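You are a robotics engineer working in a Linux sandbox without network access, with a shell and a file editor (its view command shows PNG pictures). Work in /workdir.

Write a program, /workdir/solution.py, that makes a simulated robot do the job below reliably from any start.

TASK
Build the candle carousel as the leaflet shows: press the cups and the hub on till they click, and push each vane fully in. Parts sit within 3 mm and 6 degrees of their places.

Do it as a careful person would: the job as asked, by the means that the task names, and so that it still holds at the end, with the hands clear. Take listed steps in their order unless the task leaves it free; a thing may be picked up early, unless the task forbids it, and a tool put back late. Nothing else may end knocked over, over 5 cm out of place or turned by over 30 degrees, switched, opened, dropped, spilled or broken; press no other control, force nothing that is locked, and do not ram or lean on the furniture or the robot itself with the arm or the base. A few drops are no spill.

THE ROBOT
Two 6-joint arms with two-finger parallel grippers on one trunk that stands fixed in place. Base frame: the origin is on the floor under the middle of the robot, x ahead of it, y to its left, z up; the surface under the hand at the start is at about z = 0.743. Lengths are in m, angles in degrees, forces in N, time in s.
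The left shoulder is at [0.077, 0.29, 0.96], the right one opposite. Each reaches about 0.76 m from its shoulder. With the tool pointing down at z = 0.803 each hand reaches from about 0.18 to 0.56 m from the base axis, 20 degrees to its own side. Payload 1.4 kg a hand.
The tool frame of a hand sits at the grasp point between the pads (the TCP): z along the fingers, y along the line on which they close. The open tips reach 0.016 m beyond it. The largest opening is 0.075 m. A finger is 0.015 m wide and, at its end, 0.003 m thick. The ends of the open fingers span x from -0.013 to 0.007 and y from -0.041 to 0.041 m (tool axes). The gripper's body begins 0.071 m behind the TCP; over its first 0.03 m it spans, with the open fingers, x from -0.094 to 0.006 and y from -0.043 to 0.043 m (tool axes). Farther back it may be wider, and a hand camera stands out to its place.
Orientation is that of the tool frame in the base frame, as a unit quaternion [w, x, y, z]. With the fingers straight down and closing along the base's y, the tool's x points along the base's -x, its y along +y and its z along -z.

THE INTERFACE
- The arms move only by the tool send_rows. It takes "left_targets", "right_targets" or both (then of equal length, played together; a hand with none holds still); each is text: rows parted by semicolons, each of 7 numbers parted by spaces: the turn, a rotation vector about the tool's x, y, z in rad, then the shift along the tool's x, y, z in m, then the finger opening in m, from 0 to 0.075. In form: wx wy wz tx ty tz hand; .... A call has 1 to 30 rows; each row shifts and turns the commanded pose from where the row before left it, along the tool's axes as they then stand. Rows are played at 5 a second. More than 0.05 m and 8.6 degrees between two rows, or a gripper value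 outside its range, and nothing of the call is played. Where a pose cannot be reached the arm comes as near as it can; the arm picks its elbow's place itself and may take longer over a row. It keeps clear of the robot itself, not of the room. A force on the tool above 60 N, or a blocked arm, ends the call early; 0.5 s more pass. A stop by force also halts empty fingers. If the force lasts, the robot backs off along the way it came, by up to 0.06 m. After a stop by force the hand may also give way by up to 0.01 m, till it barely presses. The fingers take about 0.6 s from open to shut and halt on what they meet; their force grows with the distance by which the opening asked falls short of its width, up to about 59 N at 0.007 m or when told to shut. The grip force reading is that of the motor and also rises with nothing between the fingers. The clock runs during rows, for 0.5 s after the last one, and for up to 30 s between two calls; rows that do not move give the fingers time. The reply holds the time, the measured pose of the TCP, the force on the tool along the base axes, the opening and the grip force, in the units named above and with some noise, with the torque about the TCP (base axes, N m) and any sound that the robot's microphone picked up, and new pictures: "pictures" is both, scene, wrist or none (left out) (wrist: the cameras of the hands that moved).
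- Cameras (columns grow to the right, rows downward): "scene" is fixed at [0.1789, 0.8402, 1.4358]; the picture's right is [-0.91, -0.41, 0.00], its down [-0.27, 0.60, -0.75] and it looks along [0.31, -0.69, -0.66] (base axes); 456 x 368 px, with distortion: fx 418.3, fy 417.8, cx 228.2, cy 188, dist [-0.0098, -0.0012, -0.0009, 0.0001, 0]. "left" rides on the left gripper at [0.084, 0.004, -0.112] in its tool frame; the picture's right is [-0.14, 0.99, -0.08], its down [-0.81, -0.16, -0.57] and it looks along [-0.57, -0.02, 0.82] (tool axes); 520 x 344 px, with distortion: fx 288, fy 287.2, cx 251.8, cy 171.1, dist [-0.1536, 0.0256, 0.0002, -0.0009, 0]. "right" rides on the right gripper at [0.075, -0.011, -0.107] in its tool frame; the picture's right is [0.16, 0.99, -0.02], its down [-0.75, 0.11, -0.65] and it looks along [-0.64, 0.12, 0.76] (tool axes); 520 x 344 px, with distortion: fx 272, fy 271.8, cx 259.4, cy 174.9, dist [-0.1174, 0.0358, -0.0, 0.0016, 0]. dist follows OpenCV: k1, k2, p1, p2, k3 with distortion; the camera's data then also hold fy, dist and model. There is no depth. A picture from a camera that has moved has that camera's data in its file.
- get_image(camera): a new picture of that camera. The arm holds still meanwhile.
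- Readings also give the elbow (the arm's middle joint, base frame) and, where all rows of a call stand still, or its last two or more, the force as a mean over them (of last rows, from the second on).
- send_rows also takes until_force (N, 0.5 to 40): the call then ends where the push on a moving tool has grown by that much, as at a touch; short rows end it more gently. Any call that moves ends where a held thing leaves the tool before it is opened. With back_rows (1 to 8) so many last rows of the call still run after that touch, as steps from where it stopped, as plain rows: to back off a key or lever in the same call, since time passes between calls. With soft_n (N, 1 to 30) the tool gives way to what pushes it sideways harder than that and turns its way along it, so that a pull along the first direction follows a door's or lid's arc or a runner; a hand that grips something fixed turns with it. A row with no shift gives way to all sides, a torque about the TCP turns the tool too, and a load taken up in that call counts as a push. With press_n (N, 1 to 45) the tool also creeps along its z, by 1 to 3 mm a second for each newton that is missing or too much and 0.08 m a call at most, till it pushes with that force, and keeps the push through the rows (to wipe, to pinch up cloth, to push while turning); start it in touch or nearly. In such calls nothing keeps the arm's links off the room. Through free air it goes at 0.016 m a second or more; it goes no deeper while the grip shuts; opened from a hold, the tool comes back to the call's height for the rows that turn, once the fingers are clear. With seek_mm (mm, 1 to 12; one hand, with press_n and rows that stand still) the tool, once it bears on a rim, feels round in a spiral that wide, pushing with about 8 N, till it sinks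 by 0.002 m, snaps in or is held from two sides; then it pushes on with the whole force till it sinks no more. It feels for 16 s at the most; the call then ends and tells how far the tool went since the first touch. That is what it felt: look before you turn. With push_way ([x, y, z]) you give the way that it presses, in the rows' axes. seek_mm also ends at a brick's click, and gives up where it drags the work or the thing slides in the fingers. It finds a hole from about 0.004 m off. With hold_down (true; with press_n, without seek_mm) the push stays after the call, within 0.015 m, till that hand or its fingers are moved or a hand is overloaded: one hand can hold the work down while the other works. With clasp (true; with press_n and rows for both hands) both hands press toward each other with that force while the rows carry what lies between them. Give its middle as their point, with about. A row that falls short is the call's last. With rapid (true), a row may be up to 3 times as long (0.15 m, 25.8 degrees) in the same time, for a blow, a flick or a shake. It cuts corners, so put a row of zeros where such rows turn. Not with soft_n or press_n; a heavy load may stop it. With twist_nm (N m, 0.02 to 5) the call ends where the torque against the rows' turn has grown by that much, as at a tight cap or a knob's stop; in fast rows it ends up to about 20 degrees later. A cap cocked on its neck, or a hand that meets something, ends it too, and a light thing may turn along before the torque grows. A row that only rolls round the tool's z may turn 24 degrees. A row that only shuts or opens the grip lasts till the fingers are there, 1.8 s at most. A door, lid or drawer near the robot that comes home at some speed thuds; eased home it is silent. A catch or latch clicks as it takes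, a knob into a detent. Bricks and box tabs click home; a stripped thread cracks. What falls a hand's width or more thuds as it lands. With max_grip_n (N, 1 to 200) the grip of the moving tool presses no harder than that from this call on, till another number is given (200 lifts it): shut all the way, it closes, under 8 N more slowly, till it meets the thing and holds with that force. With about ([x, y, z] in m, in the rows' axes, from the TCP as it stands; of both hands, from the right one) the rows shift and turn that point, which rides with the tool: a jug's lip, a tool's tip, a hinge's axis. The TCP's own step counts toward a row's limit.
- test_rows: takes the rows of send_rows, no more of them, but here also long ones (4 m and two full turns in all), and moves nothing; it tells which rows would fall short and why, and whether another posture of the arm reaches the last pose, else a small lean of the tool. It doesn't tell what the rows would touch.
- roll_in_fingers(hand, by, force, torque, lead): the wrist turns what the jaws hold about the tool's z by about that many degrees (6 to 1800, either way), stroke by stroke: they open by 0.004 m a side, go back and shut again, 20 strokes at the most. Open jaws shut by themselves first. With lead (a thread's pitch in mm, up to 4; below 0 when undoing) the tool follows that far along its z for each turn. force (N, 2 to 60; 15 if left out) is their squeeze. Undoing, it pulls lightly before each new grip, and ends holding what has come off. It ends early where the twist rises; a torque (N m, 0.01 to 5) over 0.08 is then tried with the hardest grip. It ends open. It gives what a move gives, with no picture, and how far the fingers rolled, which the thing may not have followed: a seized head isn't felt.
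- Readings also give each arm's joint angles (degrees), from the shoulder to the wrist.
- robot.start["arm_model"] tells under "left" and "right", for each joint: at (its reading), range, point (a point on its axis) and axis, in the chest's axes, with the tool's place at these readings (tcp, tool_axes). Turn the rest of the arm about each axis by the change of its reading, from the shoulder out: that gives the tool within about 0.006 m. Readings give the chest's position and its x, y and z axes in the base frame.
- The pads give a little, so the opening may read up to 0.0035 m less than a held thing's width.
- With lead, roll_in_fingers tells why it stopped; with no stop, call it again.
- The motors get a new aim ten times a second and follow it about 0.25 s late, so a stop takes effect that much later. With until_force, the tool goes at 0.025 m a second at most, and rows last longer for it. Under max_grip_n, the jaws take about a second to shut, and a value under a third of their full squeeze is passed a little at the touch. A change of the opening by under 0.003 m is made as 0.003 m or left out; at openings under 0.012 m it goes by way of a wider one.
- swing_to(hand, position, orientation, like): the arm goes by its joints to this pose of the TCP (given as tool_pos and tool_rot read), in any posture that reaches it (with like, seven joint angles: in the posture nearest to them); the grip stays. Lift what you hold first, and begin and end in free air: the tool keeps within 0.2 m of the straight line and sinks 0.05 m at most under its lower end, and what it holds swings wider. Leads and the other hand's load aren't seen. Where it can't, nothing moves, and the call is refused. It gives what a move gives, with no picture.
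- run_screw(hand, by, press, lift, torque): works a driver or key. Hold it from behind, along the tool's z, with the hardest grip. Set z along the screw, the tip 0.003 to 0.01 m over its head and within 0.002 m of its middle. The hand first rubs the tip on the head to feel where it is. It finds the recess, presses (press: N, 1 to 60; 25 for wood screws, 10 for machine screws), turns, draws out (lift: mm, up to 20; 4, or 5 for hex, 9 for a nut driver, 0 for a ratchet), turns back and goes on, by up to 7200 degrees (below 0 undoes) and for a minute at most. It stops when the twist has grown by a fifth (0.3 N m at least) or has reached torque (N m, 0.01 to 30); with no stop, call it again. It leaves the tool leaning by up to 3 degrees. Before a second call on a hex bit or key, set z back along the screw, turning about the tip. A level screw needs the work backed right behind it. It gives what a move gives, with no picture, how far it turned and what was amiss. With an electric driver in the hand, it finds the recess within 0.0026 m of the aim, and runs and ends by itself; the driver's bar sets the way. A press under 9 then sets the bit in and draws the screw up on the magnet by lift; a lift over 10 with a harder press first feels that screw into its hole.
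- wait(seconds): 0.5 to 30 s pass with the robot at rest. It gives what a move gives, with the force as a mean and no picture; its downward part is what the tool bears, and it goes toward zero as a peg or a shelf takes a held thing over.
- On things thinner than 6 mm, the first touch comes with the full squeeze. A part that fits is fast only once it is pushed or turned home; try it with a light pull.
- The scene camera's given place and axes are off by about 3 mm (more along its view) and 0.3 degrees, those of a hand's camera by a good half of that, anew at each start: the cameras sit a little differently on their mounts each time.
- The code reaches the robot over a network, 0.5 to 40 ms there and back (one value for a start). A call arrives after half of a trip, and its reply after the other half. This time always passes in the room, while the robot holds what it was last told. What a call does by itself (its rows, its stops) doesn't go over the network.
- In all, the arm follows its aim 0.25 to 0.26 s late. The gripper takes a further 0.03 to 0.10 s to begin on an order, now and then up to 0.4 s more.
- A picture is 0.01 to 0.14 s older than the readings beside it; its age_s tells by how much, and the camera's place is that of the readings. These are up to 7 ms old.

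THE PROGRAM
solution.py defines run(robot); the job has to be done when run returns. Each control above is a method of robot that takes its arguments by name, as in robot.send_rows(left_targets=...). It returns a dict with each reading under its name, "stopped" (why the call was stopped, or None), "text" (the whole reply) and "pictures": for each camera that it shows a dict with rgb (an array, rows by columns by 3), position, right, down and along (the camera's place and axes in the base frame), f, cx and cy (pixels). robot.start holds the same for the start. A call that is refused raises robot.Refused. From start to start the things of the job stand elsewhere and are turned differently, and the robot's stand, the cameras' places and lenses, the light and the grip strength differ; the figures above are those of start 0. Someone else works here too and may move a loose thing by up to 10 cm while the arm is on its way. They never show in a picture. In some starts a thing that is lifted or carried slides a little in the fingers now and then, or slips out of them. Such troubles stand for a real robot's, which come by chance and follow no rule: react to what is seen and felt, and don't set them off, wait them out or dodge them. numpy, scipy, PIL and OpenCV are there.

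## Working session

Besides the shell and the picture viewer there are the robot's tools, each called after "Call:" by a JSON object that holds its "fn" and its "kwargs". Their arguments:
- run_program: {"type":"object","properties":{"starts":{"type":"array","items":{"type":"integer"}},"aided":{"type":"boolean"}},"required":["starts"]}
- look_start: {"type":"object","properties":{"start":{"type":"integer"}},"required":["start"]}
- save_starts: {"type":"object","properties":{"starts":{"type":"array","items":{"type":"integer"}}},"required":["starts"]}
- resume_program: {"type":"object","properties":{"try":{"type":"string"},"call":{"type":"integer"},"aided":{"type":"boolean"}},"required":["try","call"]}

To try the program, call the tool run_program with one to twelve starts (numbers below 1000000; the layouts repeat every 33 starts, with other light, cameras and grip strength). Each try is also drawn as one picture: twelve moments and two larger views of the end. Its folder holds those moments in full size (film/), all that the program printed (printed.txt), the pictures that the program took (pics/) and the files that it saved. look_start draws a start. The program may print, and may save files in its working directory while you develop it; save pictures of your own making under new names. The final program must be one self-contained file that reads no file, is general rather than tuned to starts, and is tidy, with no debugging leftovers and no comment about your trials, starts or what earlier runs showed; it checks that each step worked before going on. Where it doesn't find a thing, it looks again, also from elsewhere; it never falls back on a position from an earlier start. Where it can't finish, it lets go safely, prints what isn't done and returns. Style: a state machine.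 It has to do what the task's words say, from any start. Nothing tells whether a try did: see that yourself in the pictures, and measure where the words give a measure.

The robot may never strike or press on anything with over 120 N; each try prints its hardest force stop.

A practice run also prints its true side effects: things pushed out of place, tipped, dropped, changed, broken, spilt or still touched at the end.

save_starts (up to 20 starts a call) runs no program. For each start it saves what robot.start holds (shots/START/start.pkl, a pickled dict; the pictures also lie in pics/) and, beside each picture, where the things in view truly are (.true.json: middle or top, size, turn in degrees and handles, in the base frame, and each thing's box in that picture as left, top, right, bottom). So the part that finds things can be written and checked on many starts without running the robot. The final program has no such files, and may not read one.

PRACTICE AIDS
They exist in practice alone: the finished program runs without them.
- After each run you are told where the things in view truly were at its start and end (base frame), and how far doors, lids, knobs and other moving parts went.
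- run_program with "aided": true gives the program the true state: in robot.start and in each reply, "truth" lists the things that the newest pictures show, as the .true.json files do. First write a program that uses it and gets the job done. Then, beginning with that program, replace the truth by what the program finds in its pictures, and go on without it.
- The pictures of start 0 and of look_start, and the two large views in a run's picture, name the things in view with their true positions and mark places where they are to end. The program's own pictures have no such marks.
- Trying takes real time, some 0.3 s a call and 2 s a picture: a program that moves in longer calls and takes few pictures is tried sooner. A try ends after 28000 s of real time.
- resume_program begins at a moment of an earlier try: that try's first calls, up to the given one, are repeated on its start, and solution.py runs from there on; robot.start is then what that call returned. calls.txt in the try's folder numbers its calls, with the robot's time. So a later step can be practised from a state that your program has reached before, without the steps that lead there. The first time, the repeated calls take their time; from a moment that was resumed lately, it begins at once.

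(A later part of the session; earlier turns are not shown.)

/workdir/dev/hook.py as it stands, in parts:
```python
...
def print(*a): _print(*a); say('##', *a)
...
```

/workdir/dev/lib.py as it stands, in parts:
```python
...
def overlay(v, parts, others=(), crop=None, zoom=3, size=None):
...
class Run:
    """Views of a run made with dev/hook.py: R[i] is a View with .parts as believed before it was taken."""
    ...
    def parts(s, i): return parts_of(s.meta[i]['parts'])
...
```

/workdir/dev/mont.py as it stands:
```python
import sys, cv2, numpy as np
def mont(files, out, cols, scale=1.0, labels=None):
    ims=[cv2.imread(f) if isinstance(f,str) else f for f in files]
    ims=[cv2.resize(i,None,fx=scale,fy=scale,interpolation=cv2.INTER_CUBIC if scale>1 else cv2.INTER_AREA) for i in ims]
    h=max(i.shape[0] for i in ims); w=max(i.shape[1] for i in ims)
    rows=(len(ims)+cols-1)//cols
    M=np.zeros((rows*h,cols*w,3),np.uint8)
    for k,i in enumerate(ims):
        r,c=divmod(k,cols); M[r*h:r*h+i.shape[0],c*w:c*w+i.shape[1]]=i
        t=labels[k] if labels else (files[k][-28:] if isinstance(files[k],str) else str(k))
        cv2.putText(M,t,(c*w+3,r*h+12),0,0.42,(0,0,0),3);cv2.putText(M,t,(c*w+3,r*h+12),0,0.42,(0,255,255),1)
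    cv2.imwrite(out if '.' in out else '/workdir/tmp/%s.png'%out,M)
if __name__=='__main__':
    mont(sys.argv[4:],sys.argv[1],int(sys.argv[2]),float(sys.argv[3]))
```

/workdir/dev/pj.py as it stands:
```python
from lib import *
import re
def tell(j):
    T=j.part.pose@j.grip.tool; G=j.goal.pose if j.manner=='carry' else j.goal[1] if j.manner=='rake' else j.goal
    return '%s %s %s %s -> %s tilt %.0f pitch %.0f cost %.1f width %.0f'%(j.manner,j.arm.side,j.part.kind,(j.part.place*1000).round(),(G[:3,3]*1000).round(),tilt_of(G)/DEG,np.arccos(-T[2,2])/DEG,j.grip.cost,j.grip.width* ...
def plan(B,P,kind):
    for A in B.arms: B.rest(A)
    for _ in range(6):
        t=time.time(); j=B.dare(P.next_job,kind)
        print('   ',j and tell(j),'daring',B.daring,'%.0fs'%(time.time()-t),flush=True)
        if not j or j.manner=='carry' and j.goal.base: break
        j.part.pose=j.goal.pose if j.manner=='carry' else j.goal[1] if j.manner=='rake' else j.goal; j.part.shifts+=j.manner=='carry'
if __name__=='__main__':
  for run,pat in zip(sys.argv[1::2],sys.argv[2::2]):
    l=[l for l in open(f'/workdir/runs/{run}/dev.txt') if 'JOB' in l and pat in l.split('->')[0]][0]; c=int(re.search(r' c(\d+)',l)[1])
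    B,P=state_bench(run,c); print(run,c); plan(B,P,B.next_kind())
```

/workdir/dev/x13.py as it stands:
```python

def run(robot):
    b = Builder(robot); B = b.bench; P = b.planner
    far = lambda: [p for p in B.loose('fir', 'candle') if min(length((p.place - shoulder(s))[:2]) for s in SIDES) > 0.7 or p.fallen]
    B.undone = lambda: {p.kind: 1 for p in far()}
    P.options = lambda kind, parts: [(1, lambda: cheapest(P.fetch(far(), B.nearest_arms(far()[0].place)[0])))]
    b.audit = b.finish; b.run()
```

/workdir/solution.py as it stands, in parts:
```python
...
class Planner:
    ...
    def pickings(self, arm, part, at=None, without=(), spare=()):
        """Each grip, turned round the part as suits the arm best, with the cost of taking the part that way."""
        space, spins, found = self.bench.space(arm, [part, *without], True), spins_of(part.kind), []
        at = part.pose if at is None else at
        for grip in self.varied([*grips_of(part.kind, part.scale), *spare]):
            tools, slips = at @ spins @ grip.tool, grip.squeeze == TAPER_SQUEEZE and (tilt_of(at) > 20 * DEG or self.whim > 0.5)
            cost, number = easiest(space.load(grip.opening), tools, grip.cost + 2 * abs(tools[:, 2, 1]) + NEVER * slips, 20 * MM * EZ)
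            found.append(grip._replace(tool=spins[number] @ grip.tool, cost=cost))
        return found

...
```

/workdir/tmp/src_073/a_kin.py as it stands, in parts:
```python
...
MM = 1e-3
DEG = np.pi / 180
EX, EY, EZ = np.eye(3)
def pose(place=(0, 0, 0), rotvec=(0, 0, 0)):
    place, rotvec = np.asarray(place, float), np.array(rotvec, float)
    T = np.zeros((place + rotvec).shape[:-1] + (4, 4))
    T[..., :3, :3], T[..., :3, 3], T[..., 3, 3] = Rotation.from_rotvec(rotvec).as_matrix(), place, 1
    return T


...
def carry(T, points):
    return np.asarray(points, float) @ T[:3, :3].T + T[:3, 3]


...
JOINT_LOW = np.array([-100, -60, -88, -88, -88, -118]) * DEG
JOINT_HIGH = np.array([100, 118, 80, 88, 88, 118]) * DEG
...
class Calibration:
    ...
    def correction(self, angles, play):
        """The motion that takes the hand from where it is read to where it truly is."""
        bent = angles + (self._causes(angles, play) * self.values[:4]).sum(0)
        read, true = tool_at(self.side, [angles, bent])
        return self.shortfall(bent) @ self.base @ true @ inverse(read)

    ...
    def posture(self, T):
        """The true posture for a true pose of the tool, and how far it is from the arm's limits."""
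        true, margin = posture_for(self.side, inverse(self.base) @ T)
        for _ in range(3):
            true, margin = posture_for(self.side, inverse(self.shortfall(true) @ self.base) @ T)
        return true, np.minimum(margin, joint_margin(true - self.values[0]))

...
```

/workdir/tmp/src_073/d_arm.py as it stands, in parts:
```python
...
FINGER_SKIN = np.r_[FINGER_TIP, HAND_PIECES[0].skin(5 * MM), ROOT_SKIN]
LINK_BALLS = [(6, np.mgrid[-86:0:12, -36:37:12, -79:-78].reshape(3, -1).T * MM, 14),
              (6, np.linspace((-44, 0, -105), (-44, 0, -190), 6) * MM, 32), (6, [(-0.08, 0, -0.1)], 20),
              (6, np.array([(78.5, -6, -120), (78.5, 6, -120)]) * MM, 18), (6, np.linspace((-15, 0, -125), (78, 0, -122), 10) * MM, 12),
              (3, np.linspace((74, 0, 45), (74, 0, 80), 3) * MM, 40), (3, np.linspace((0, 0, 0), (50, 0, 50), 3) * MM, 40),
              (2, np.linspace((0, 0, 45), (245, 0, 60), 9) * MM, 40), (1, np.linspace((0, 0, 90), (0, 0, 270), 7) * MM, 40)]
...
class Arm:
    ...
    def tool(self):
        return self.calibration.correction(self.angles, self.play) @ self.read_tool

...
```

```bash
cd /workdir; cat src/e_plan.py; cat dev/lib.py dev/pj.py | head -80
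```

```text
# ---------------------------------------------------------------------------
# Finding free ways for an arm.
# ---------------------------------------------------------------------------

BODY_SECTIONS = [((-1, -1), (0.125, 0.95)), ((-1, 0.74), (0.175, 0.86))]
ARM_GAP = 22 * MM
ROOMY = 25 * MM


class NoWay(Setback):
    """An arm found no free way, and has not moved."""


class Space:
    """The room that one arm has, with given finger width and load, among things and the other arm.

    Where there is no other way, all gaps may be counted as wider by a little, the daring.
    """

    def __init__(self, arm, floor, cruise, parts, clutter, other_postures, daring):
        self.arm, self.floor, self.cruise, self.parts, self.daring = arm, floor, cruise, parts, daring
        things = np.concatenate([clutter] + [part.skin() for part in parts])
        voxels = np.floor(things / (7 * MM)) @ (1, 1e3, 1e6)
        self.fine, self.coarse = (cKDTree(cloud, balanced_tree=False) for cloud in (things, things[np.unique(voxels, return_index=True)[1]]))
        centres, radii = map(np.concatenate, zip(*map(arm.other.balls_at, other_postures)))
        self.other = [(cKDTree(centres[radii == radius]), radius + ARM_GAP) for radius in set(radii)]
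        self.other_box = centres.min(0) - 0.13, centres.max(0) + 0.13
        self.load(max(arm.width, arm.opening), arm.held, arm.hold)

    def load(self, width, part=None, hold=None):
        self.links, self.centres, self.radii = self.arm.balls(width)
        return self.add(carry(hold, SKINS[part.kind][::len(SKINS[part.kind]) // 250] * part.scale)) if part else self

    def add(self, points):
        """Let further points ride with the tool."""
        self.links, self.radii = np.r_[self.links, [6] * len(points)], np.r_[self.radii, [0] * len(points)]
        self.centres = np.r_[self.centres, points]
        return self

    def _spread(self, postures):
        """Where the balls are, and how far their centres are from the robot's trunk and the arm's own upper half."""
        links = self.arm.calibration.frames(postures)
        centres = np.empty((len(links), len(self.links), 3))
        for link in np.unique(self.links):
            mine = self.links == link
            centres[:, mine] = self.centres[mine] @ links[:, link, :3, :3].transpose(0, 2, 1) + links[:, None, link, :3, 3]
        upper = (centres - links[:, None, 1, :3, 3]) @ links[:, 1, :3, :3]
        upper[..., 2] -= np.clip(upper[..., 2], 0, LINKS[1, 2])
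        own = [length(upper) - 55 * MM] + [length(centres[..., ::2] - centres[..., ::2].clip(*box)) for box in BODY_SECTIONS]
        return centres, np.where(self.links == 6, np.min(own, 0), np.inf)

    def allows(self, aims):
        """Whether the motors may be aimed at these postures."""
        return joint_margin(aims).min() > 0 and (self._spread(aims)[1] > self.radii).all()

    def gaps(self, postures, enough=ROOMY):
        """How far the arm is from touching anything in each posture, as far as that is less than enough."""
        centres, own = self._spread(postures)
        gaps = np.minimum(centres[..., 2] - self.floor, own)
        thin, close = np.broadcast_to(self.radii < 5 * MM, gaps.shape), (centres == centres.clip(*self.other_box)).all(2)
        checks = [(self.fine, 0, thin, MM), (self.coarse, MM, ~thin, 0.04)] + [(*cloud, close, 0.04) for cloud in self.other]
        for tree, extra, chosen, largest in checks:
            if chosen.any():
                gaps[chosen] = np.minimum(gaps[chosen], tree.query(centres[chosen], distance_upper_bound=enough + extra + largest)[0] - extra)
        return np.minimum((gaps - self.radii).min(1) + self.daring, enough)

    def gap(self, *poses, enough=ROOMY):
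        postures, margins = self.arm.calibration.posture(np.array(poses))
        return self.gaps(postures, enough).min() if margins.min() > 2 * DEG else -1.0

    def hidden(self, points, tool):
        """The share of the points that parts hide from the hand's camera."""
        return np.any([part.hides(points, carry(tool, self.arm.lens)) for part in self.parts], 0).mean()

    def lowness(self, postures):
        """How far the hand or its load is below the height at which it should travel."""
        tools, mine = self.arm.calibration.frames(postures)[:, 6, 2], self.links == 6
        return np.maximum(self.cruise - tools[:, 3] - (tools[:, :3] @ self.centres[mine].T - self.radii[mine]).min(1), 0)

    def above(self, tool, height):
        """A pose of the tool that is up to this much higher, with a free straight way to it."""
        inward, need = unit((shoulder(self.arm.side) - tool[:3, 3]) * (1, 1, 0)), min(self.gap(tool) - MM, 5 * MM)
        for share, back in itertools.product((1, 0.6, 0.3), (0, 0.4, 0.8)):
            higher = nudged(tool, share * height * (EZ + back * inward))
            if self.arm.reaches(higher) and self.gap(*line(tool, higher, 0.012)[1:]) > need:
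                return higher
        return tool

    def route(self, start, goal):
        """Postures, one a row, that lead from start to goal; near both, the way may be as narrow and low as it is there."""
        def distance(a, b):
            return length((a - b) * (0.45, 0.45, 0.35, 0.22, 0.17, 0.12))

        def steps(a, b, stride):
            return np.linspace(a, b, int(distance(a, b) / stride) + 2)[1:]

        def free(a, b):
            postures = steps(a, b, 0.015)
            away = np.c_[distance(postures, start), distance(postures, goal)]
            need = np.minimum((end_gaps + 0.12 * care * away).min(1), ROOMY * care) - 2 * MM
            batches = np.array_split(random.permutation(len(postures)), len(postures) // 8 + 1)
            return ((self.lowness(postures) < np.maximum(end_lows - (care - 0.6) * away, 0).max(1) + 0.02).all()
                    and all((self.gaps(postures[batch]) > need[batch]).all() for batch in batches))

        end_gaps, end_lows, care = self.gaps([start, goal]), self.lowness([start, goal]), 1.0
        random = np.random.default_rng(0)
        trees, way = [[[start]], [[goal]]], [start, goal] if free(start, goal) else None
        for n in range(0 if way else 1500):
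            care = max(1 - n / 1000, 0.35)
            mine, theirs = trees[n % 2], trees[1 - n % 2]
            lure = start + (goal - start) * random.random()
            lure[1:3] += ((-10 * DEG, 0) - lure[1:3]) * random.random()
            lure = np.clip(lure + random.normal(0, min(5 + n / 10, 30) * DEG, 6), JOINT_LOW + 8 * DEG, JOINT_HIGH - 8 * DEG)
            branch = mine[distance(np.array([branch[-1] for branch in mine]), lure).argmin()]
            via = steps(branch[-1], lure, random.uniform(0.03, 0.2))[0]
            if abs(via[1:4].sum() - 60 * DEG) < 90 * DEG and via[2] > -60 * DEG and free(branch[-1], via):
                mine.append(branch + [via])
                rest = theirs[distance(np.array([branch[-1] for branch in theirs]), via).argmin()]
                if free(via, rest[-1]):
                    way = (mine[-1] + rest[::-1])[::-1 if n % 2 else 1]
                    break
        if way is None:
            raise NoWay(f"no free way for the {self.arm.side} arm")
        for i in range(len(way) - 2, 0, -1):
            if free(way[i - 1], way[i + 1]):
                del way[i]
        return np.concatenate([steps(a, b, 0.03) for a, b in zip(way, way[1:])])
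import glob, pickle, sys, time, json
for f in sorted(glob.glob('/workdir/src/*.py')): exec(compile(open(f).read(), f, 'exec'))
from mont import mont
np.set_printoptions(precision=2, suppress=True, linewidth=200)
class FakeArm: pass
def read_tool(r, side):
    q = r[side + '_tool_rot']; return pose(r[side + '_tool_pos'], Rotation.from_quat(q[1:] + q[:1]).as_rotvec())
def old_views(run, cals, tags=('cal',)):
    V = []; prev = {s: np.zeros(6) for s in SIDES}
    for tag, side, cp, cR, r in pickle.load(open(f'/workdir/runs/{run}/log.pkl', 'rb')):
        if side is None or side + '_tool_pos' not in r: continue
        a = FakeArm(); a.read_tool = read_tool(r, side); a.angles = posture_for(side, a.read_tool)[0]; a.play = np.clip((a.angles - prev[side]) / 0.005, -1, 1); prev[side] = a.angles
        if tag in tags and r['pictures']:
            a.width = r[side + '_gripper_width']; a.calibration = cals[side]
            v = View(r['pictures'][side], a); v.truth = r.get('truth'); v.side = side; V.append(v)
    return V
def truth(s): return json.load(open(f'/workdir/shots/{s}/pics/000_scene.true.json'))['things']
def plane_image(v, origin, right, up, x0, x1, y0, y1, res, grid=None):
    X, Y = np.meshgrid(np.arange(x0, x1, res), np.arange(y1, y0, -res))
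    uv = v.project(origin + X[..., None] * right + Y[..., None] * up).astype(np.float32)
    im = cv2.remap(v.rgb, uv, None, cv2.INTER_CUBIC)[..., ::-1].copy()
    if grid:
        for x in np.arange(np.ceil(x0 / grid), x1 / grid):
            for y in np.arange(np.ceil(y0 / grid), y1 / grid):
                cv2.circle(im, (int(round((x * grid - x0) / res)), int(round((y1 - y * grid) / res))), 2 if x == 0 or y == 0 else 1, (255, 255, 0) if (x % 2 == 0 and y % 2 == 0) else (255, 0, 0), -1)
    return im
def overlay(v, parts, others=(), crop=None, zoom=3, size=None):
    im = cv2.resize(v.rgb[..., ::-1], None, fx=zoom, fy=zoom, interpolation=cv2.INTER_CUBIC); allp = []
    for p in parts:
        px = outline_of(p, v, [*parts, *others])[1]; allp.append(px)
        for q in (px + 0.5) * zoom - 0.5: cv2.circle(im, tuple(np.round(q * 16).astype(int)), 14, (255, 255, 0), -1, cv2.LINE_AA, 4)
    if crop and len(allp[0]):
        a = np.maximum(allp[0].min(0) - crop, 0).astype(int) * zoom; b = (allp[0].max(0) + crop).astype(int) * zoom; im = im[a[1]:b[1], a[0]:b[0]]
    if size: s = min(size[0] / im.shape[1], size[1] / im.shape[0]); im = cv2.resize(im, None, fx=s, fy=s, interpolation=cv2.INTER_AREA if s < 1 else cv2.INTER_CUBIC)
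    return im[::-1, ::-1].copy()
def load_cals(s):
    cal = pickle.load(open('/workdir/tmp/cal2.pkl', 'rb')); cals = {k: Calibration(k) for k in SIDES}
    for k in SIDES: cals[k].adopt(cal[s][k])
    return cals
def load(run):
    D = pickle.load(open(f'/workdir/runs/{run}/dev.pkl', 'rb')); cals = {k: Calibration(k) for k in SIDES}
    for k in SIDES: cals[k].adopt(D['cals'][k])
    class Lazy(dict):
        def __len__(s): return len(D['views'])
        def __missing__(s, i):
            v = View.__new__(View); v.__dict__.update(D['views'][i]); v.calibration = cals[v.side]
            v.colour = np.sqrt(cv2.GaussianBlur(v.rgb.astype(np.float32) ** 2, (0, 0), 0.7)); v.locate(); v.free = v._beside_hand(); s[i] = v; return v
    D['calibrations'] = cals
    return Lazy(), D
class FakeRobot:
    class Refused(Exception): pass
    def __init__(self, s):
        self.start = pickle.load(open(f'/workdir/shots/{s}/start.pkl', 'rb')); self.T = {k: read_tool(self.start, k) for k in SIDES}; self.w = {k: .075 for k in SIDES}; self.rows = 0
    def reply(self):
        r = dict(self.start)
        for k, T in self.T.items():
            x, y, z, w = Rotation.from_matrix(T[:3, :3]).as_quat(); r[k + '_tool_pos'] = list(T[:3, 3]); r[k + '_tool_rot'] = [w, x, y, z]; r[k + '_gripper_width'] = self.w[k]
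        return r
    def swing_to(self, **k): return self.reply()
    def send_rows(self, **a):
        for k in SIDES:
            for row in a.get(k + '_targets', '').split(';'):
                if row: v = np.array(row.split(), float); self.T[k] = self.T[k] @ pose(v[3:6], v[:3]); self.w[k] = v[6]; self.rows += 1
        return self.reply()
def fake_bench(s):
    S = pickle.load(open(f'/workdir/tmp/scene{s}.pkl', 'rb')); B = Bench(FakeRobot(s))
    for A in B.arms: A.calibration.adopt(S['cals'][A.side])
    B.parts = [Part(*p) for p in S['parts']]; B.foot = B.parts[0]; B.unseen_height = 0; B.table = B.parts[0].place[2]; B.scale = B.parts[0].scale
    for A in B.arms: B.rest(A)
    return B
def scene(run):
    s = int(run.split('start')[1]); V, D = load(run); S = pickle.load(open(f'/workdir/tmp/scene{s}.pkl', 'rb'))
    for k in SIDES: D['calibrations'][k].adopt(S['cals'][k])
    return [V[i] for i in range(min(len(V), 28))], [Part(*p) for p in S['parts']], S
class Run:
    """Views of a run made with dev/hook.py: R[i] is a View with .parts as believed before it was taken."""
    def __init__(s, run):
        s.dir = f'/workdir/runs/{run}'; s.meta = []; f = open(s.dir + '/views.pkl', 'rb')
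        while True:
            try: s.meta.append(pickle.load(f))
```

```bash
cd /workdir/dev; sed -n 76,130p lib.py; cat > _t.py <<'E'
from lib import *
for run, ids in (('073_start245', (59, 62)), ('073_start14', (67,))):
    R = Run(run)
    for i in ids:
        v = R[i]; print(run, i, [k for k in v.__dict__])
        T = v.calibration.correction(v.angles, v.play) @ v.read_tool
        G = T @ pose(18 * MM * EZ)
        print(G, 'width', v.width, 'posture', v.calibration.posture(G)[0] / DEG, v.calibration.posture(G)[1] / DEG)
        for link, c, r in LINK_BALLS[:5]: print('  ', ((carry(G, np.array(c))[:, 2].min()) - 0.749) * 1000 - r)
        for way in (1, -1): print('  finger', (carry(G, (FINGER_SKIN + EY * v.width / 2) * (1, way, 1))[:, 2].min() - 0.749) * 1000)
E
OMP_NUM_THREADS=1 timeout 100 python _t.py; ls ../runs/073_start245/film | head -20
```

```text
    """Views of a run made with dev/hook.py: R[i] is a View with .parts as believed before it was taken."""
    def __init__(s, run):
        s.dir = f'/workdir/runs/{run}'; s.meta = []; f = open(s.dir + '/views.pkl', 'rb')
        while True:
            try: s.meta.append(pickle.load(f))
            except EOFError: break
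        s.files = sorted((f for f in glob.glob(s.dir + '/pics/*.png') if 'scene' not in f), key=lambda p: int(p.split('/')[-1].split('_')[0]))
        st = sorted(glob.glob(s.dir + '/state_*.pkl'), key=lambda p: int(p.split('_')[-1][:-4])); s.S = pickle.load(open(st[0], 'rb')) if st else None
        s.cals = {k: Calibration(k) for k in SIDES}
        if st:
            for k in SIDES: s.cals[k].adopt(s.S['cals'][k])
        s.cache = {}
    def __len__(s): return len(s.meta)
    def __getitem__(s, i):
        if isinstance(i, slice): return [s[k] for k in range(*i.indices(len(s)))]
        if i not in s.cache:
            v = View.__new__(View); v.__dict__.update(s.meta[i]); v.calibration = s.cals[v.side]
            v.rgb = cv2.imdecode(v.png, 1) if hasattr(v, 'png') else cv2.imread(s.files[i + len(s.files) - len(s.meta)])[..., ::-1].copy()
            v.colour = np.sqrt(cv2.GaussianBlur(v.rgb.astype(np.float32) ** 2, (0, 0), 0.7))
            if i < 28: v.locate()
            v.free = v._beside_hand(); s.cache[i] = v
        return s.cache[i]
    def parts(s, i): return parts_of(s.meta[i]['parts'])
def parts_of(snap):
    P = [Part(*p[:3]) for p in snap]
    for p, q in zip(P, snap):
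        if q[3]: p.seat = P[q[3][0]].seats[q[3][1]]; p.seat.part = p
    return P
class OtherHand:
    def __init__(s, views): s.views = views
    def hides(s, points, eye):
        v = min(s.views, key=lambda v: length(v.eye - eye)); return hand_hides(*v.other, points, eye)
def crop(v, P, half, parts=(), others=(), size=380, camera=None):
    if camera is not None: v = copy.copy(v); v.camera = camera
    c = v.project(P); h = half * MM / length(v.eye - P) * v.focal[0]; z = size / 2 / h
    im = cv2.warpAffine(v.rgb[..., ::-1], np.array([[z, 0, size / 2 - z * c[0]], [0, z, size / 2 - z * c[1]]]), (size, size), flags=cv2.INTER_CUBIC)
    for p in parts:
        for q in (outline_of(p, v, [*parts, *others], 2)[1] - c) * z + size / 2: cv2.circle(im, tuple(np.round(q * 16).astype(int)), 14, (255, 255, 0), -1, cv2.LINE_AA, 4)
    return im[::-1, ::-1].copy()
def fit_views(*a, **k):
    """fit, also giving the views with their adjusted cameras"""
    made = []; old = copy.copy
    def spy(x): y = old(x); made.append(y); return y
    copy.copy = spy
    try: return fit(*a, **k), made
    finally: copy.copy = old
def state_bench(run, call):
    S = pickle.load(open(f'/workdir/runs/{run}/state_{call}.pkl', 'rb')); B = Bench(FakeRobot(int(run.split('start')[1]) % 33))
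    m = {}; f = open(f'/workdir/runs/{run}/views.pkl', 'rb')
    while len(m) < 2: d = pickle.load(f); m[d['side']] = d
    for A in B.arms: A.calibration.adopt(S['cals'][A.side]); A.lens = carry(inverse(m[A.side]['read_tool']), m[A.side]['read_camera'][:3, 3])
    B.parts = parts_of(S['parts']); B.foot = B.all('foot')[0]; B.unseen_height = 0.0
    for k in ('clutter', 'table', 'scale', 'borders', 'rails'): setattr(B, k, S[k])
    P = Planner(B); P.site = S['site']; return B, P
def top(B,out='a',S=900):
073_start245 59 ['focal', 'centre', 'dist', 'read_camera', 'read_tool', 'angles', 'play', 'width', 'tool', 'camera', 'truth', 'number', 'side', 'parts', 'other', 'calibration', 'rgb', 'colour', 'free']
[[-0.55 -0.37  0.75  0.7 ]
 [-0.35  0.91  0.2  -0.05]
 [-0.76 -0.16 -0.63  0.78]
 [ 0.    0.    0.    1.  ]] width 0.0477 posture [ 23.66  82.78 -60.16  17.91  -6.64  -5.64] 1.5344270579856776
   59.29402807244989
   95.23224363811659
   131.46229096196728
   24.57912371425543
   33.15432069464964
  finger 8.075415087567595
  finger 15.89282672374448
073_start245 62 ['focal', 'centre', 'dist', 'read_camera', 'read_tool', 'angles', 'play', 'width', 'tool', 'camera', 'truth', 'number', 'side', 'parts', 'other', 'calibration', 'rgb', 'colour', 'free']
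[[-0.58 -0.43  0.69  0.7 ]
 [-0.2   0.9   0.4  -0.05]
 [-0.79  0.09 -0.6   0.77]
 [ 0.    0.    0.    1.  ]] width 0.0414 posture [ 19.2   76.86 -46.39   8.28   8.52   0.41] 7.702892661286654
   57.665215355190554
   91.89145605396435
   129.35289616122893
   17.488779807416712
   25.63905924962485
  finger 12.249671912348937
  finger 8.260282374250139
073_start14 67 ['focal', 'centre', 'dist', 'read_camera', 'read_tool', 'angles', 'play', 'width', 'tool', 'camera', 'truth', 'number', 'side', 'parts', 'other', 'calibration', 'rgb', 'colour', 'free']
[[ 0.49 -0.6   0.64  0.77]
 [-0.68  0.19  0.7  -0.1 ]
 [-0.54 -0.78 -0.32  0.77]
 [ 0.    0.    0.    1.  ]] width 0.048 posture [ 11.38  89.56 -55.1  -11.08  34.35 -68.19] 3.3771857269833125
   9.561538137520486
   50.521301976940634
   80.36777237036499
   -1.5257118168304622
   10.05909952876106
  finger -3.805773546216251
  finger 35.626018321734065
00_0s.png
01_22s.png
02_40s.png
03_68s.png
04_93s.png
05_121s.png
06_151s.png
07_178s.png
08_222s.png
09_287s.png
10_351s.png
11_420s.png
```

```bash
cd /workdir/dev; cat > _t.py <<'E'
from lib import *
R = Run('073_start245')
ims = []
for i in (58, 59, 60, 62):
    v = R[i]; P = [p for p in R.parts(i + 1) if p.kind == 'fir' and p.fallen]
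    ims.append(overlay(v, P, zoom=2, size=(700, 480)))
    print(i, v.tool[:3, 3], v.angles / DEG, P[0].pose)
cv2.imwrite('/workdir/tmp/a.png', np.vstack([np.hstack(ims[:2]), np.hstack(ims[2:])]))
print(JOINT_LOW / DEG, JOINT_HIGH / DEG, R.cals['right'].values[0] / DEG)
E
OMP_NUM_THREADS=1 timeout 100 python _t.py; grep -n "def posture" -A22 ../src/a_kin.py | sed -n 1,90p
```

```text
58 [ 0.67 -0.06  0.8 ] [ 23.77  63.95 -29.75   3.71  -6.09  -4.59] [[ 0.3   0.37 -0.88  0.72]
 [-0.05 -0.92 -0.4  -0.04]
 [-0.95  0.16 -0.25  0.77]
 [ 0.    0.    0.    1.  ]]
59 [ 0.69 -0.05  0.79] [ 23.33  72.6  -43.68   9.18  -5.85  -4.83] [[ 0.27  0.37 -0.89  0.72]
 [-0.05 -0.91 -0.4  -0.04]
 [-0.96  0.16 -0.23  0.77]
 [ 0.    0.    0.    1.  ]]
60 [ 0.64 -0.07  0.85] [ 21.07  60.4  -40.3   29.04   0.88   1.37] [[ 0.29  0.37 -0.88  0.72]
 [-0.05 -0.92 -0.4  -0.04]
 [-0.95  0.16 -0.25  0.77]
 [ 0.    0.    0.    1.  ]]
62 [ 0.69 -0.06  0.79] [ 18.58  70.12 -36.83   3.04   9.91   0.91] [[ 0.27  0.37 -0.89  0.69]
 [-0.08 -0.91 -0.4  -0.05]
 [-0.96  0.18 -0.21  0.85]
 [ 0.    0.    0.    1.  ]]
[-100.  -60.  -88.  -88.  -88. -118.] [100. 118.  80.  88.  88. 118.] [ 0.47 -0.21  0.43  0.46 -1.08 -0.64]
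143:def posture_for(side, T):
144-    """The posture that puts the tool at T, and how far (an angle) it is from the arm's limits."""
145-    x, y, z = (T[..., :3, :] @ (-0.044, 0, -0.1663, 1) - shoulder(side)).T
146-    base = np.arctan2(y, x)
147-    M = (turn(EZ, -base) @ T @ FLANGE.T).T
148-    slope = np.arctan2(-M[0, 2], M[0, 0])
149-    out = np.hypot(x, y) - LINKS[0, 0] - LINKS[3, 0] * np.cos(slope)
150-    up = z + LINKS[3, 0] * np.sin(slope)
151-    span = np.hypot(out, up)
152-    bend = np.arccos(np.clip((span ** 2 - UPPER_ARM ** 2 - FOREARM ** 2) / (2 * UPPER_ARM * FOREARM), -1, 1))
153-    lift = np.arctan2(out, up) - np.arctan2(FOREARM * np.sin(bend), UPPER_ARM + FOREARM * np.cos(bend))
154-    elbow = bend - ELBOW_CROOK
155-    angles = np.array([base, lift, elbow, slope - lift - elbow,
156-                       np.arcsin(np.clip(M[0, 1], -1, 1)), np.arctan2(-M[2, 1], M[1, 1])]).T
157-    return angles, np.minimum(joint_margin(angles), (UPPER_ARM + FOREARM - span - 2 * MM) * 0.5 * DEG / MM)
158-
159-
160-def gravity_torques(side, angles):
161-    frames = link_frames(side, angles)
162-    centres = np.einsum("jab,jb->ja", frames[:6, :3, :3], MASS_CENTRES) + frames[:6, :3, 3]
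163-    levers = centres[None] - frames[:6, None, :3, 3]
164-    moments = np.einsum("jk,jka->ja", np.triu(np.tile(LINK_MASSES, (6, 1))), levers)
165-    return (np.cross(moments, -9.81 * EZ) * joint_axes(frames)).sum(1)
--
214:    def posture(self, T):
215-        """The true posture for a true pose of the tool, and how far it is from the arm's limits."""
216-        true, margin = posture_for(self.side, inverse(self.base) @ T)
217-        for _ in range(3):
218-            true, margin = posture_for(self.side, inverse(self.shortfall(true) @ self.base) @ T)
219-        return true, np.minimum(margin, joint_margin(true - self.values[0]))
220-
221-    def frames(self, postures):
222-        return (self.shortfall(postures) @ self.base)[..., None, :, :] @ link_frames(self.side, postures)
223-
224-    def motor_angles(self, posture, play):
225-        return posture - (self._causes(posture - self.values[0], play) * self.values[:4]).sum(0)
226-
227-    def camera_jacobian(self, angles, play, camera):
228-        """The camera's shift and turn (6 rows) for a change of each of the values (36 columns)."""
229-        def twists(posture, point):
230-            frames = link_frames(self.side, posture + self.values[0])
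231-            axes = joint_axes(frames)
232-            point = frames[6, :3, 3] if point is None else point
233-            return np.r_[np.cross(axes, point - frames[:6, :3, 3]).T, axes.T]
234-
235-        joints = twists(angles, carry(inverse(self.base), camera[:3, 3]))
236-        blocks = [joints * cause for cause in self._causes(angles, play)]
```

View /workdir/tmp/a.png

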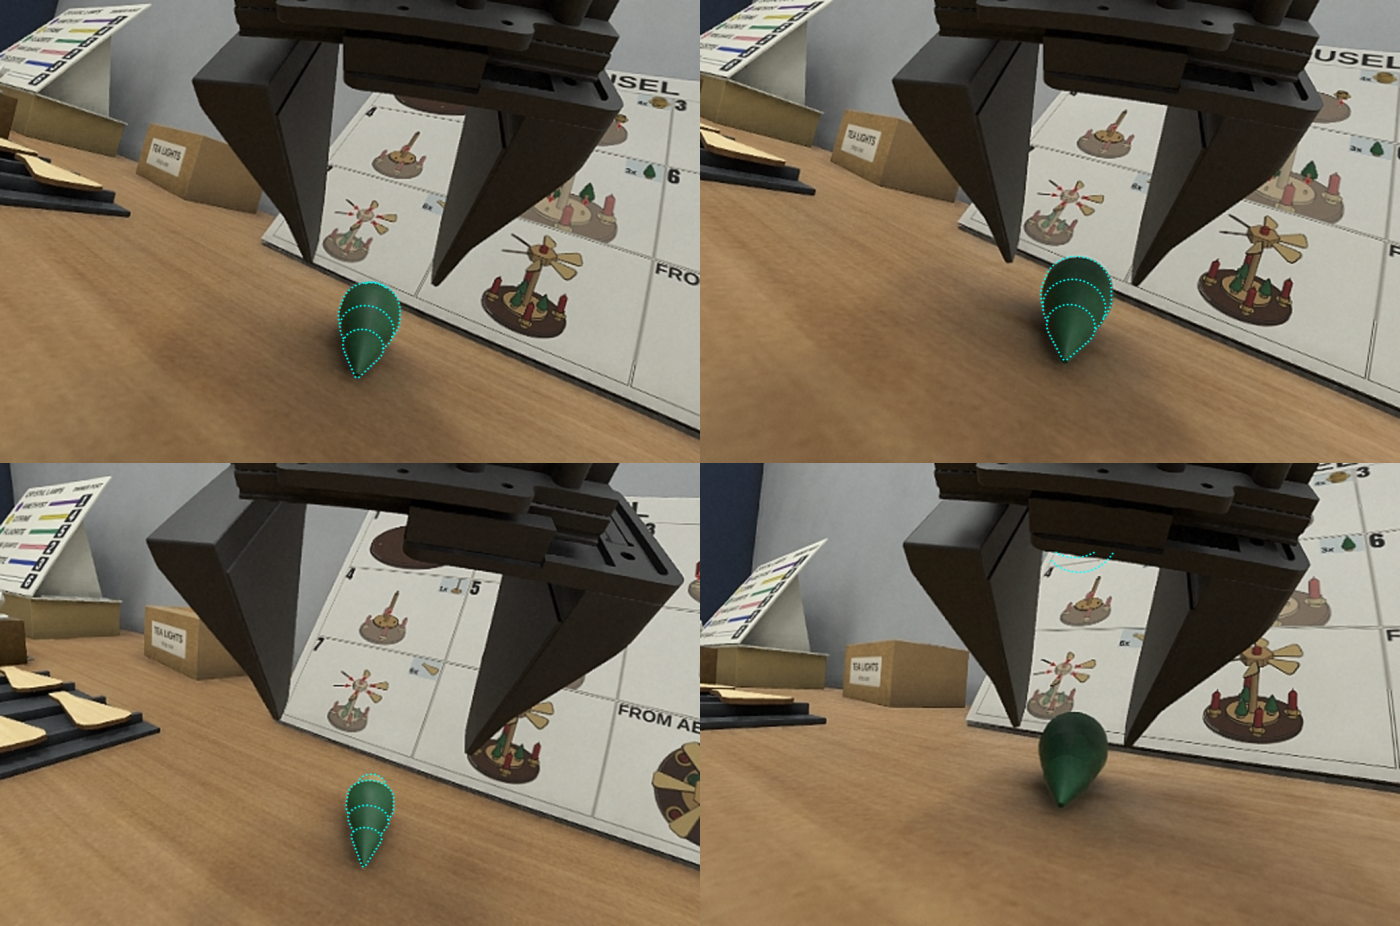

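```bash
cd /workdir; (cat src/*.py dev/hook.py dev/x13.py; echo; echo "MOST_JOBS = 6") | sed 's/or self.whim > 0.5)/or True)/' > solution.py; grep -n "or True" solution.py; python -m py_compile solution.py
```

```text
1749:            tools, slips = at @ spins @ grip.tool, grip.squeeze == TAPER_SQUEEZE and (tilt_of(at) > 20 * DEG or True)
```

Call:
{"fn": "run_program", "kwargs": {"starts": [14,245,212,47], "aided": true}}

```text
start 14: the program ran to its end; ended at 368 s after 265 calls; force stops 0; side effects: none; picture: runs/074_start14/film.png
truly, at the start (base frame, m): carousel foot middle [0.604, -0.062, 0.786], turned -77.0 degrees; carousel spindle middle [0.691, -0.323, 0.852], turned -147.0 degrees; little fir middle [0.759, -0.059, 0.78], turned -105.0 degrees; little fir middle [0.616, -0.21, 0.78], turned -113.0 degrees; little fir middle [0.434, 0.397, 0.78], turned -129.0 degrees; red candle middle [0.398, 0.35, 0.783], turned 94.0 degrees; red candle middle [0.523, -0.27, 0.783], turned -116.0 degrees; red candle middle [0.485, 0.434, 0.783], turned -20.0 degrees; red candle middle [0.501, -0.238, 0.783], turned 39.0 degrees; fan vane middle [0.512, 0.335, 0.765], turned -87.0 degrees; fan vane middle [0.579, 0.339, 0.765], turned -87.0 degrees; fan vane middle [0.646, 0.343, 0.765], turned -87.0 degrees; fan vane middle [0.519, 0.205, 0.765], turned -87.0 degrees; fan vane middle [0.586, 0.209, 0.765], turned -87.0 degrees; fan vane middle [0.653, 0.213, 0.765], turned -87.0 degrees; candle cup middle [0.394, -0.168, 0.763], turned 135.0 degrees
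truly, at the end (base frame, m): carousel foot middle [0.422, -0.084, 0.786], turned -59.0 degrees; carousel spindle middle [0.691, -0.323, 0.852], turned -147.0 degrees; little fir middle [0.416, 0.233, 0.76], turned 25.0 degrees; little fir middle [0.616, -0.21, 0.78], turned -113.0 degrees; little fir middle [0.434, 0.397, 0.78], turned -129.0 degrees; red candle middle [0.398, 0.35, 0.783], turned 94.0 degrees; red candle middle [0.523, -0.27, 0.783], turned -116.0 degrees; red candle middle [0.485, 0.434, 0.783], turned -20.0 degrees; red candle middle [0.501, -0.238, 0.783], turned 39.0 degrees; fan vane middle [0.512, 0.335, 0.765], turned -87.0 degrees; fan vane middle [0.579, 0.339, 0.765], turned -87.0 degrees; fan vane middle [0.646, 0.343, 0.765], turned -87.0 degrees; fan vane middle [0.519, 0.205, 0.765], turned -87.0 degrees; fan vane middle [0.586, 0.209, 0.765], turned -87.0 degrees; fan vane middle [0.653, 0.213, 0.765], turned -87.0 degrees; candle cup middle [0.531, -0.361, 0.763], turned 117.0 degrees
Not done: 1 x fir not fitted.

start 245: the program ran to its end; ended at 383 s after 256 calls; force stops 0; side effects: none; picture: runs/074_start245/film.png
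truly, at the start (base frame, m): carousel foot middle [0.604, -0.062, 0.786], turned -77.0 degrees; carousel spindle middle [0.691, -0.323, 0.852], turned -147.0 degrees; little fir middle [0.759, -0.059, 0.78], turned -105.0 degrees; little fir middle [0.616, -0.21, 0.78], turned -113.0 degrees; little fir middle [0.434, 0.397, 0.78], turned -129.0 degrees; red candle middle [0.398, 0.349, 0.783], turned 94.0 degrees; red candle middle [0.523, -0.27, 0.783], turned -116.0 degrees; red candle middle [0.485, 0.433, 0.783], turned -20.0 degrees; red candle middle [0.501, -0.238, 0.783], turned 39.0 degrees; fan vane middle [0.512, 0.335, 0.765], turned -87.0 degrees; fan vane middle [0.579, 0.339, 0.765], turned -87.0 degrees; fan vane middle [0.646, 0.343, 0.765], turned -87.0 degrees; fan vane middle [0.519, 0.205, 0.765], turned -87.0 degrees; fan vane middle [0.586, 0.209, 0.765], turned -87.0 degrees; fan vane middle [0.654, 0.213, 0.765], turned -87.0 degrees; candle cup middle [0.394, -0.168, 0.763], turned 135.0 degrees
truly, at the end (base frame, m): carousel foot middle [0.426, -0.083, 0.786], turned -59.0 degrees; carousel spindle middle [0.691, -0.323, 0.852], turned -147.0 degrees; little fir middle [0.412, -0.401, 0.76], turned -47.0 degrees; little fir middle [0.616, -0.21, 0.78], turned -113.0 degrees; little fir middle [0.434, 0.397, 0.78], turned -129.0 degrees; red candle middle [0.398, 0.349, 0.783], turned 94.0 degrees; red candle middle [0.523, -0.27, 0.783], turned -116.0 degrees; red candle middle [0.485, 0.433, 0.783], turned -20.0 degrees; red candle middle [0.501, -0.238, 0.783], turned 39.0 degrees; fan vane middle [0.512, 0.335, 0.765], turned -87.0 degrees; fan vane middle [0.579, 0.339, 0.765], turned -87.0 degrees; fan vane middle [0.646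, 0.343, 0.765], turned -87.0 degrees; fan vane middle [0.519, 0.205, 0.765], turned -87.0 degrees; fan vane middle [0.586, 0.209, 0.765], turned -87.0 degrees; fan vane middle [0.654, 0.213, 0.765], turned -87.0 degrees; candle cup middle [0.51, -0.392, 0.763], turned 115.0 degrees
Setback in 'approach': a cup is not where it was
Not done: 1 x fir not fitted.

start 212: the program ran to its end; ended at 409 s after 287 calls; force stops 0; side effects: none; picture: runs/074_start212/film.png
truly, at the start (base frame, m): carousel foot middle [0.604, -0.062, 0.786], turned -77.0 degrees; carousel spindle middle [0.691, -0.323, 0.852], turned -147.0 degrees; little fir middle [0.759, -0.059, 0.78], turned -105.0 degrees; little fir middle [0.616, -0.21, 0.78], turned -113.0 degrees; little fir middle [0.434, 0.397, 0.78], turned -129.0 degrees; red candle middle [0.398, 0.35, 0.783], turned 94.0 degrees; red candle middle [0.523, -0.27, 0.783], turned -116.0 degrees; red candle middle [0.485, 0.434, 0.783], turned -20.0 degrees; red candle middle [0.501, -0.238, 0.783], turned 39.0 degrees; fan vane middle [0.512, 0.335, 0.765], turned -87.0 degrees; fan vane middle [0.579, 0.339, 0.765], turned -87.0 degrees; fan vane middle [0.646, 0.343, 0.765], turned -87.0 degrees; fan vane middle [0.519, 0.205, 0.765], turned -87.0 degrees; fan vane middle [0.586, 0.209, 0.765], turned -87.0 degrees; fan vane middle [0.653, 0.213, 0.765], turned -87.0 degrees; candle cup middle [0.394, -0.168, 0.763], turned 135.0 degrees
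truly, at the end (base frame, m): carousel foot middle [0.429, -0.081, 0.786], turned -59.0 degrees; carousel spindle middle [0.691, -0.323, 0.852], turned -147.0 degrees; little fir middle [0.716, -0.129, 0.76], turned 116.0 degrees; little fir middle [0.616, -0.21, 0.78], turned -113.0 degrees; little fir middle [0.434, 0.397, 0.78], turned -129.0 degrees; red candle middle [0.398, 0.35, 0.783], turned 94.0 degrees; red candle middle [0.523, -0.27, 0.783], turned -116.0 degrees; red candle middle [0.485, 0.434, 0.783], turned -20.0 degrees; red candle middle [0.501, -0.238, 0.783], turned 39.0 degrees; fan vane middle [0.512, 0.335, 0.765], turned -87.0 degrees; fan vane middle [0.579, 0.339, 0.765], turned -87.0 degrees; fan vane middle [0.646, 0.343, 0.765], turned -87.0 degrees; fan vane middle [0.519, 0.205, 0.765], turned -87.0 degrees; fan vane middle [0.586, 0.209, 0.765], turned -87.0 degrees; fan vane middle [0.653, 0.213, 0.765], turned -87.0 degrees; candle cup middle [0.531, -0.362, 0.763], turned 113.0 degrees
Setback in 'review': a fir is not where it was
Setback in 'review': a fir is not where it was
Setback in 'approach': the hand does not get to the fir
Not done: 1 x fir not fitted.

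start 47: the program ran to its end; ended at 457 s after 318 calls; force stops 0; side effects: none; picture: runs/074_start47/film.png
truly, at the start (base frame, m): carousel foot middle [0.604, -0.062, 0.786], turned -77.0 degrees; carousel spindle middle [0.691, -0.323, 0.852], turned -147.0 degrees; little fir middle [0.759, -0.059, 0.78], turned -105.0 degrees; little fir middle [0.616, -0.21, 0.78], turned -113.0 degrees; little fir middle [0.434, 0.397, 0.78], turned -129.0 degrees; red candle middle [0.398, 0.349, 0.783], turned 94.0 degrees; red candle middle [0.523, -0.27, 0.783], turned -116.0 degrees; red candle middle [0.485, 0.433, 0.783], turned -20.0 degrees; red candle middle [0.501, -0.238, 0.783], turned 39.0 degrees; fan vane middle [0.512, 0.335, 0.765], turned -87.0 degrees; fan vane middle [0.579, 0.339, 0.765], turned -87.0 degrees; fan vane middle [0.646, 0.343, 0.765], turned -87.0 degrees; fan vane middle [0.519, 0.205, 0.765], turned -87.0 degrees; fan vane middle [0.586, 0.209, 0.765], turned -87.0 degrees; fan vane middle [0.654, 0.213, 0.765], turned -87.0 degrees; candle cup middle [0.394, -0.168, 0.763], turned 135.0 degrees
truly, at the end (base frame, m): carousel foot middle [0.426, -0.082, 0.786], turned -59.0 degrees; carousel spindle middle [0.691, -0.323, 0.852], turned -147.0 degrees; little fir middle [0.71, -0.083, 0.76], turned -48.0 degrees; little fir middle [0.616, -0.21, 0.78], turned -113.0 degrees; little fir middle [0.434, 0.397, 0.78], turned -129.0 degrees; red candle middle [0.398, 0.349, 0.783], turned 94.0 degrees; red candle middle [0.523, -0.27, 0.783], turned -116.0 degrees; red candle middle [0.485, 0.433, 0.783], turned -20.0 degrees; red candle middle [0.501, -0.238, 0.783], turned 39.0 degrees; fan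 vane middle [0.512, 0.335, 0.765], turned -87.0 degrees; fan vane middle [0.579, 0.339, 0.765], turned -87.0 degrees; fan vane middle [0.646, 0.343, 0.765], turned -87.0 degrees; fan vane middle [0.519, 0.205, 0.765], turned -87.0 degrees; fan vane middle [0.586, 0.209, 0.765], turned -87.0 degrees; fan vane middle [0.654, 0.213, 0.765], turned -87.0 degrees; candle cup middle [0.53, -0.359, 0.763], turned 113.0 degrees
Setback in 'review': a fir is not where it was
Setback in 'review': a fir is not where it was
Setback in 'review': a fir is not where it was
Not done: 1 x fir not fitted.
```

```bash
cd /workdir; for s in 14 245 212 47; do echo == $s; grep "JOB\|##\|miss\|grasp t" runs/074_start$s/dev.txt | cut -c1-200 | tail -22; done
```

```text
== 14
choose t104 c88 JOB carry right cup [373.3 -80.3 748.6] -> [ 460. -430.  749.] pitch 0 cost 0.0
  approach t131 c99 miss [-0.7  0.   2.6]
  grasp t133 c100 width 23.4 of 23.2
choose t157 c118 JOB carry right cup [ 394.5 -167.1  749. ] -> [ 530. -360.  749.] pitch 29 cost 0.0
  approach t170 c129 miss [-0.7 -0.  -0.3]
  grasp t172 c130 width 22.5 of 23.2
choose t197 c149 JOB slide right foot [606.4 -61.4 749. ] -> [430. -80. 749.] turn 18 pitch 37 cost 0.1
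  approach t212 c162 miss [ 0.6 -0.2  0.3]
  grasp t214 c163 width 5.4 of 5.5
choose t244 c184 JOB rake right fir [760.  -58.9 751.4] -> [720.4 -72.6 771.2] pitch 74 cost 20.0
  approach t260 c196 miss [9.9 0.2 3.7]
choose t271 c203 JOB carry right fir [735.3 -80.1 770.2] -> [488.1  99.9 768.7] pitch 52 cost 2.8
  approach t285 c214 miss [-0.  -0.3  0.4]
  grasp t288 c215 width 27.0 of 29.3
choose t314 c234 JOB carry left fir [492.9 100.2 769.6] -> [427.7 261.8 768.7] pitch 11 cost 2.6
  approach t336 c246 miss [ 0.3 -0.9  0.1]
  grasp t339 c247 width 27.0 of 29.3
## Not done: 1 x fir not fitted.
== 245
choose t105 c88 JOB carry right cup [373.4 -80.  748.2] -> [ 460.  -430.   749.6] pitch 0 cost 0.0
## Setback in 'approach': a cup is not where it was
choose t178 c119 JOB carry right cup [ 435.4 -102.9  748.7] -> [ 470.  -480.   749.6] pitch 37 cost 0.1
  approach t204 c130 miss [-0.4 -0.3 -0.5]
  grasp t207 c131 width 23.3 of 23.2
choose t232 c149 JOB carry right cup [ 395.  -167.2  748.3] -> [ 510.  -390.   749.6] pitch 21 cost 0.1
  approach t245 c160 miss [-0.3 -0.2 -0.4]
  grasp t247 c161 width 22.6 of 23.2
choose t270 c178 JOB slide right foot [606.  -61.  749.6] -> [430.  -80.  749.6] turn 18 pitch 37 cost 0.3
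  approach t283 c188 miss [ 0.  0. -1.]
  grasp t286 c189 width 5.6 of 5.4
choose t314 c208 JOB rake right fir [760.4 -58.  751.4] -> [720.8 -71.7 771.2] pitch 72 cost 20.1
  approach t330 c220 miss [10.9  0.5  5. ]
choose t340 c227 JOB carry right fir [740.1 -79.6 770.7] -> [ 407.  -432.9  769.3] pitch 52 cost 3.2
  approach t352 c237 miss [-0.7 -0.2  0. ]
  grasp t354 c238 width 27.0 of 29.2
## Not done: 1 x fir not fitted.
== 212
choose t103 c88 JOB carry right cup [373.5 -79.9 749. ] -> [ 460.  -430.   751.3] pitch 0 cost 0.0
  approach t132 c101 miss [-1.8  0.6  1.6]
  grasp t134 c102 width 23.4 of 23.1
choose t157 c119 JOB carry right cup [ 395.1 -167.2  748.9] -> [ 530.  -360.   751.3] pitch 29 cost 0.0
  approach t170 c131 miss [ 0.  -0.1  0. ]
  grasp t173 c132 width 22.8 of 23.1
choose t197 c149 JOB slide right foot [604.8 -60.7 751.3] -> [430.  -80.  751.3] turn 18 pitch 37 cost 0.1
  approach t212 c162 miss [ 0.5  0.9 -0. ]
  grasp t214 c163 width 5.3 of 5.4
choose t240 c180 JOB rake right fir [761.1 -57.7 752.3] -> [721.4 -71.4 772. ] pitch 74 cost 20.0
  approach t257 c194 miss [9.1 1.  4. ]
## Setback in 'review': a fir is not where it was
choose t304 c224 JOB rake right fir [759.5 -57.2 752.7] -> [719.8 -70.9 772.4] pitch 74 cost 20.1
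  approach t326 c237 miss [8.7 1.  4.5]
## Setback in 'review': a fir is not where it was
choose t374 c267 JOB carry right fir [ 744.7 -136.2  770.7] -> [ 401.3 -237.   771. ] pitch 51 cost 2.7
## Setback in 'approach': the hand does not get to the fir
## Not done: 1 x fir not fitted.
== 47
choose t103 c88 JOB carry right cup [373.4 -79.8 749. ] -> [ 460.  -430.   750.4] pitch 0 cost 0.0
  approach t132 c101 miss [-0.5  0.1  3.2]
  grasp t134 c102 width 23.3 of 23.2
choose t157 c119 JOB carry right cup [ 395.  -166.9  749. ] -> [ 530.  -360.   750.4] pitch 29 cost 0.0
  approach t170 c131 miss [-0.1  0.6  0.4]
  grasp t173 c132 width 22.9 of 23.2
choose t198 c150 JOB slide right foot [606.  -60.9 750.4] -> [430.  -80.  750.4] turn 18 pitch 37 cost 0.1
  approach t210 c161 miss [ 0.8 -0.5 -0.3]
  grasp t212 c162 width 5.6 of 5.4
choose t241 c182 JOB rake right fir [759.8 -57.8 752.6] -> [720.2 -71.5 772.3] pitch 74 cost 20.0
  approach t261 c199 miss [11.1  0.2  3.5]
## Setback in 'review': a fir is not where it was
choose t308 c229 JOB rake right fir [760.  -58.8 752.5] -> [720.4 -72.4 772.2] pitch 74 cost 20.1
  approach t330 c243 miss [10.2 -1.3  3.4]
## Setback in 'review': a fir is not where it was
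choose t375 c273 JOB rake right fir [759.9 -59.3 752.7] -> [720.2 -73.  772.5] pitch 72 cost 20.2
  approach t398 c287 miss [10.3 -1.   4.2]
## Setback in 'review': a fir is not where it was
## Not done: 1 x fir not fitted.
```

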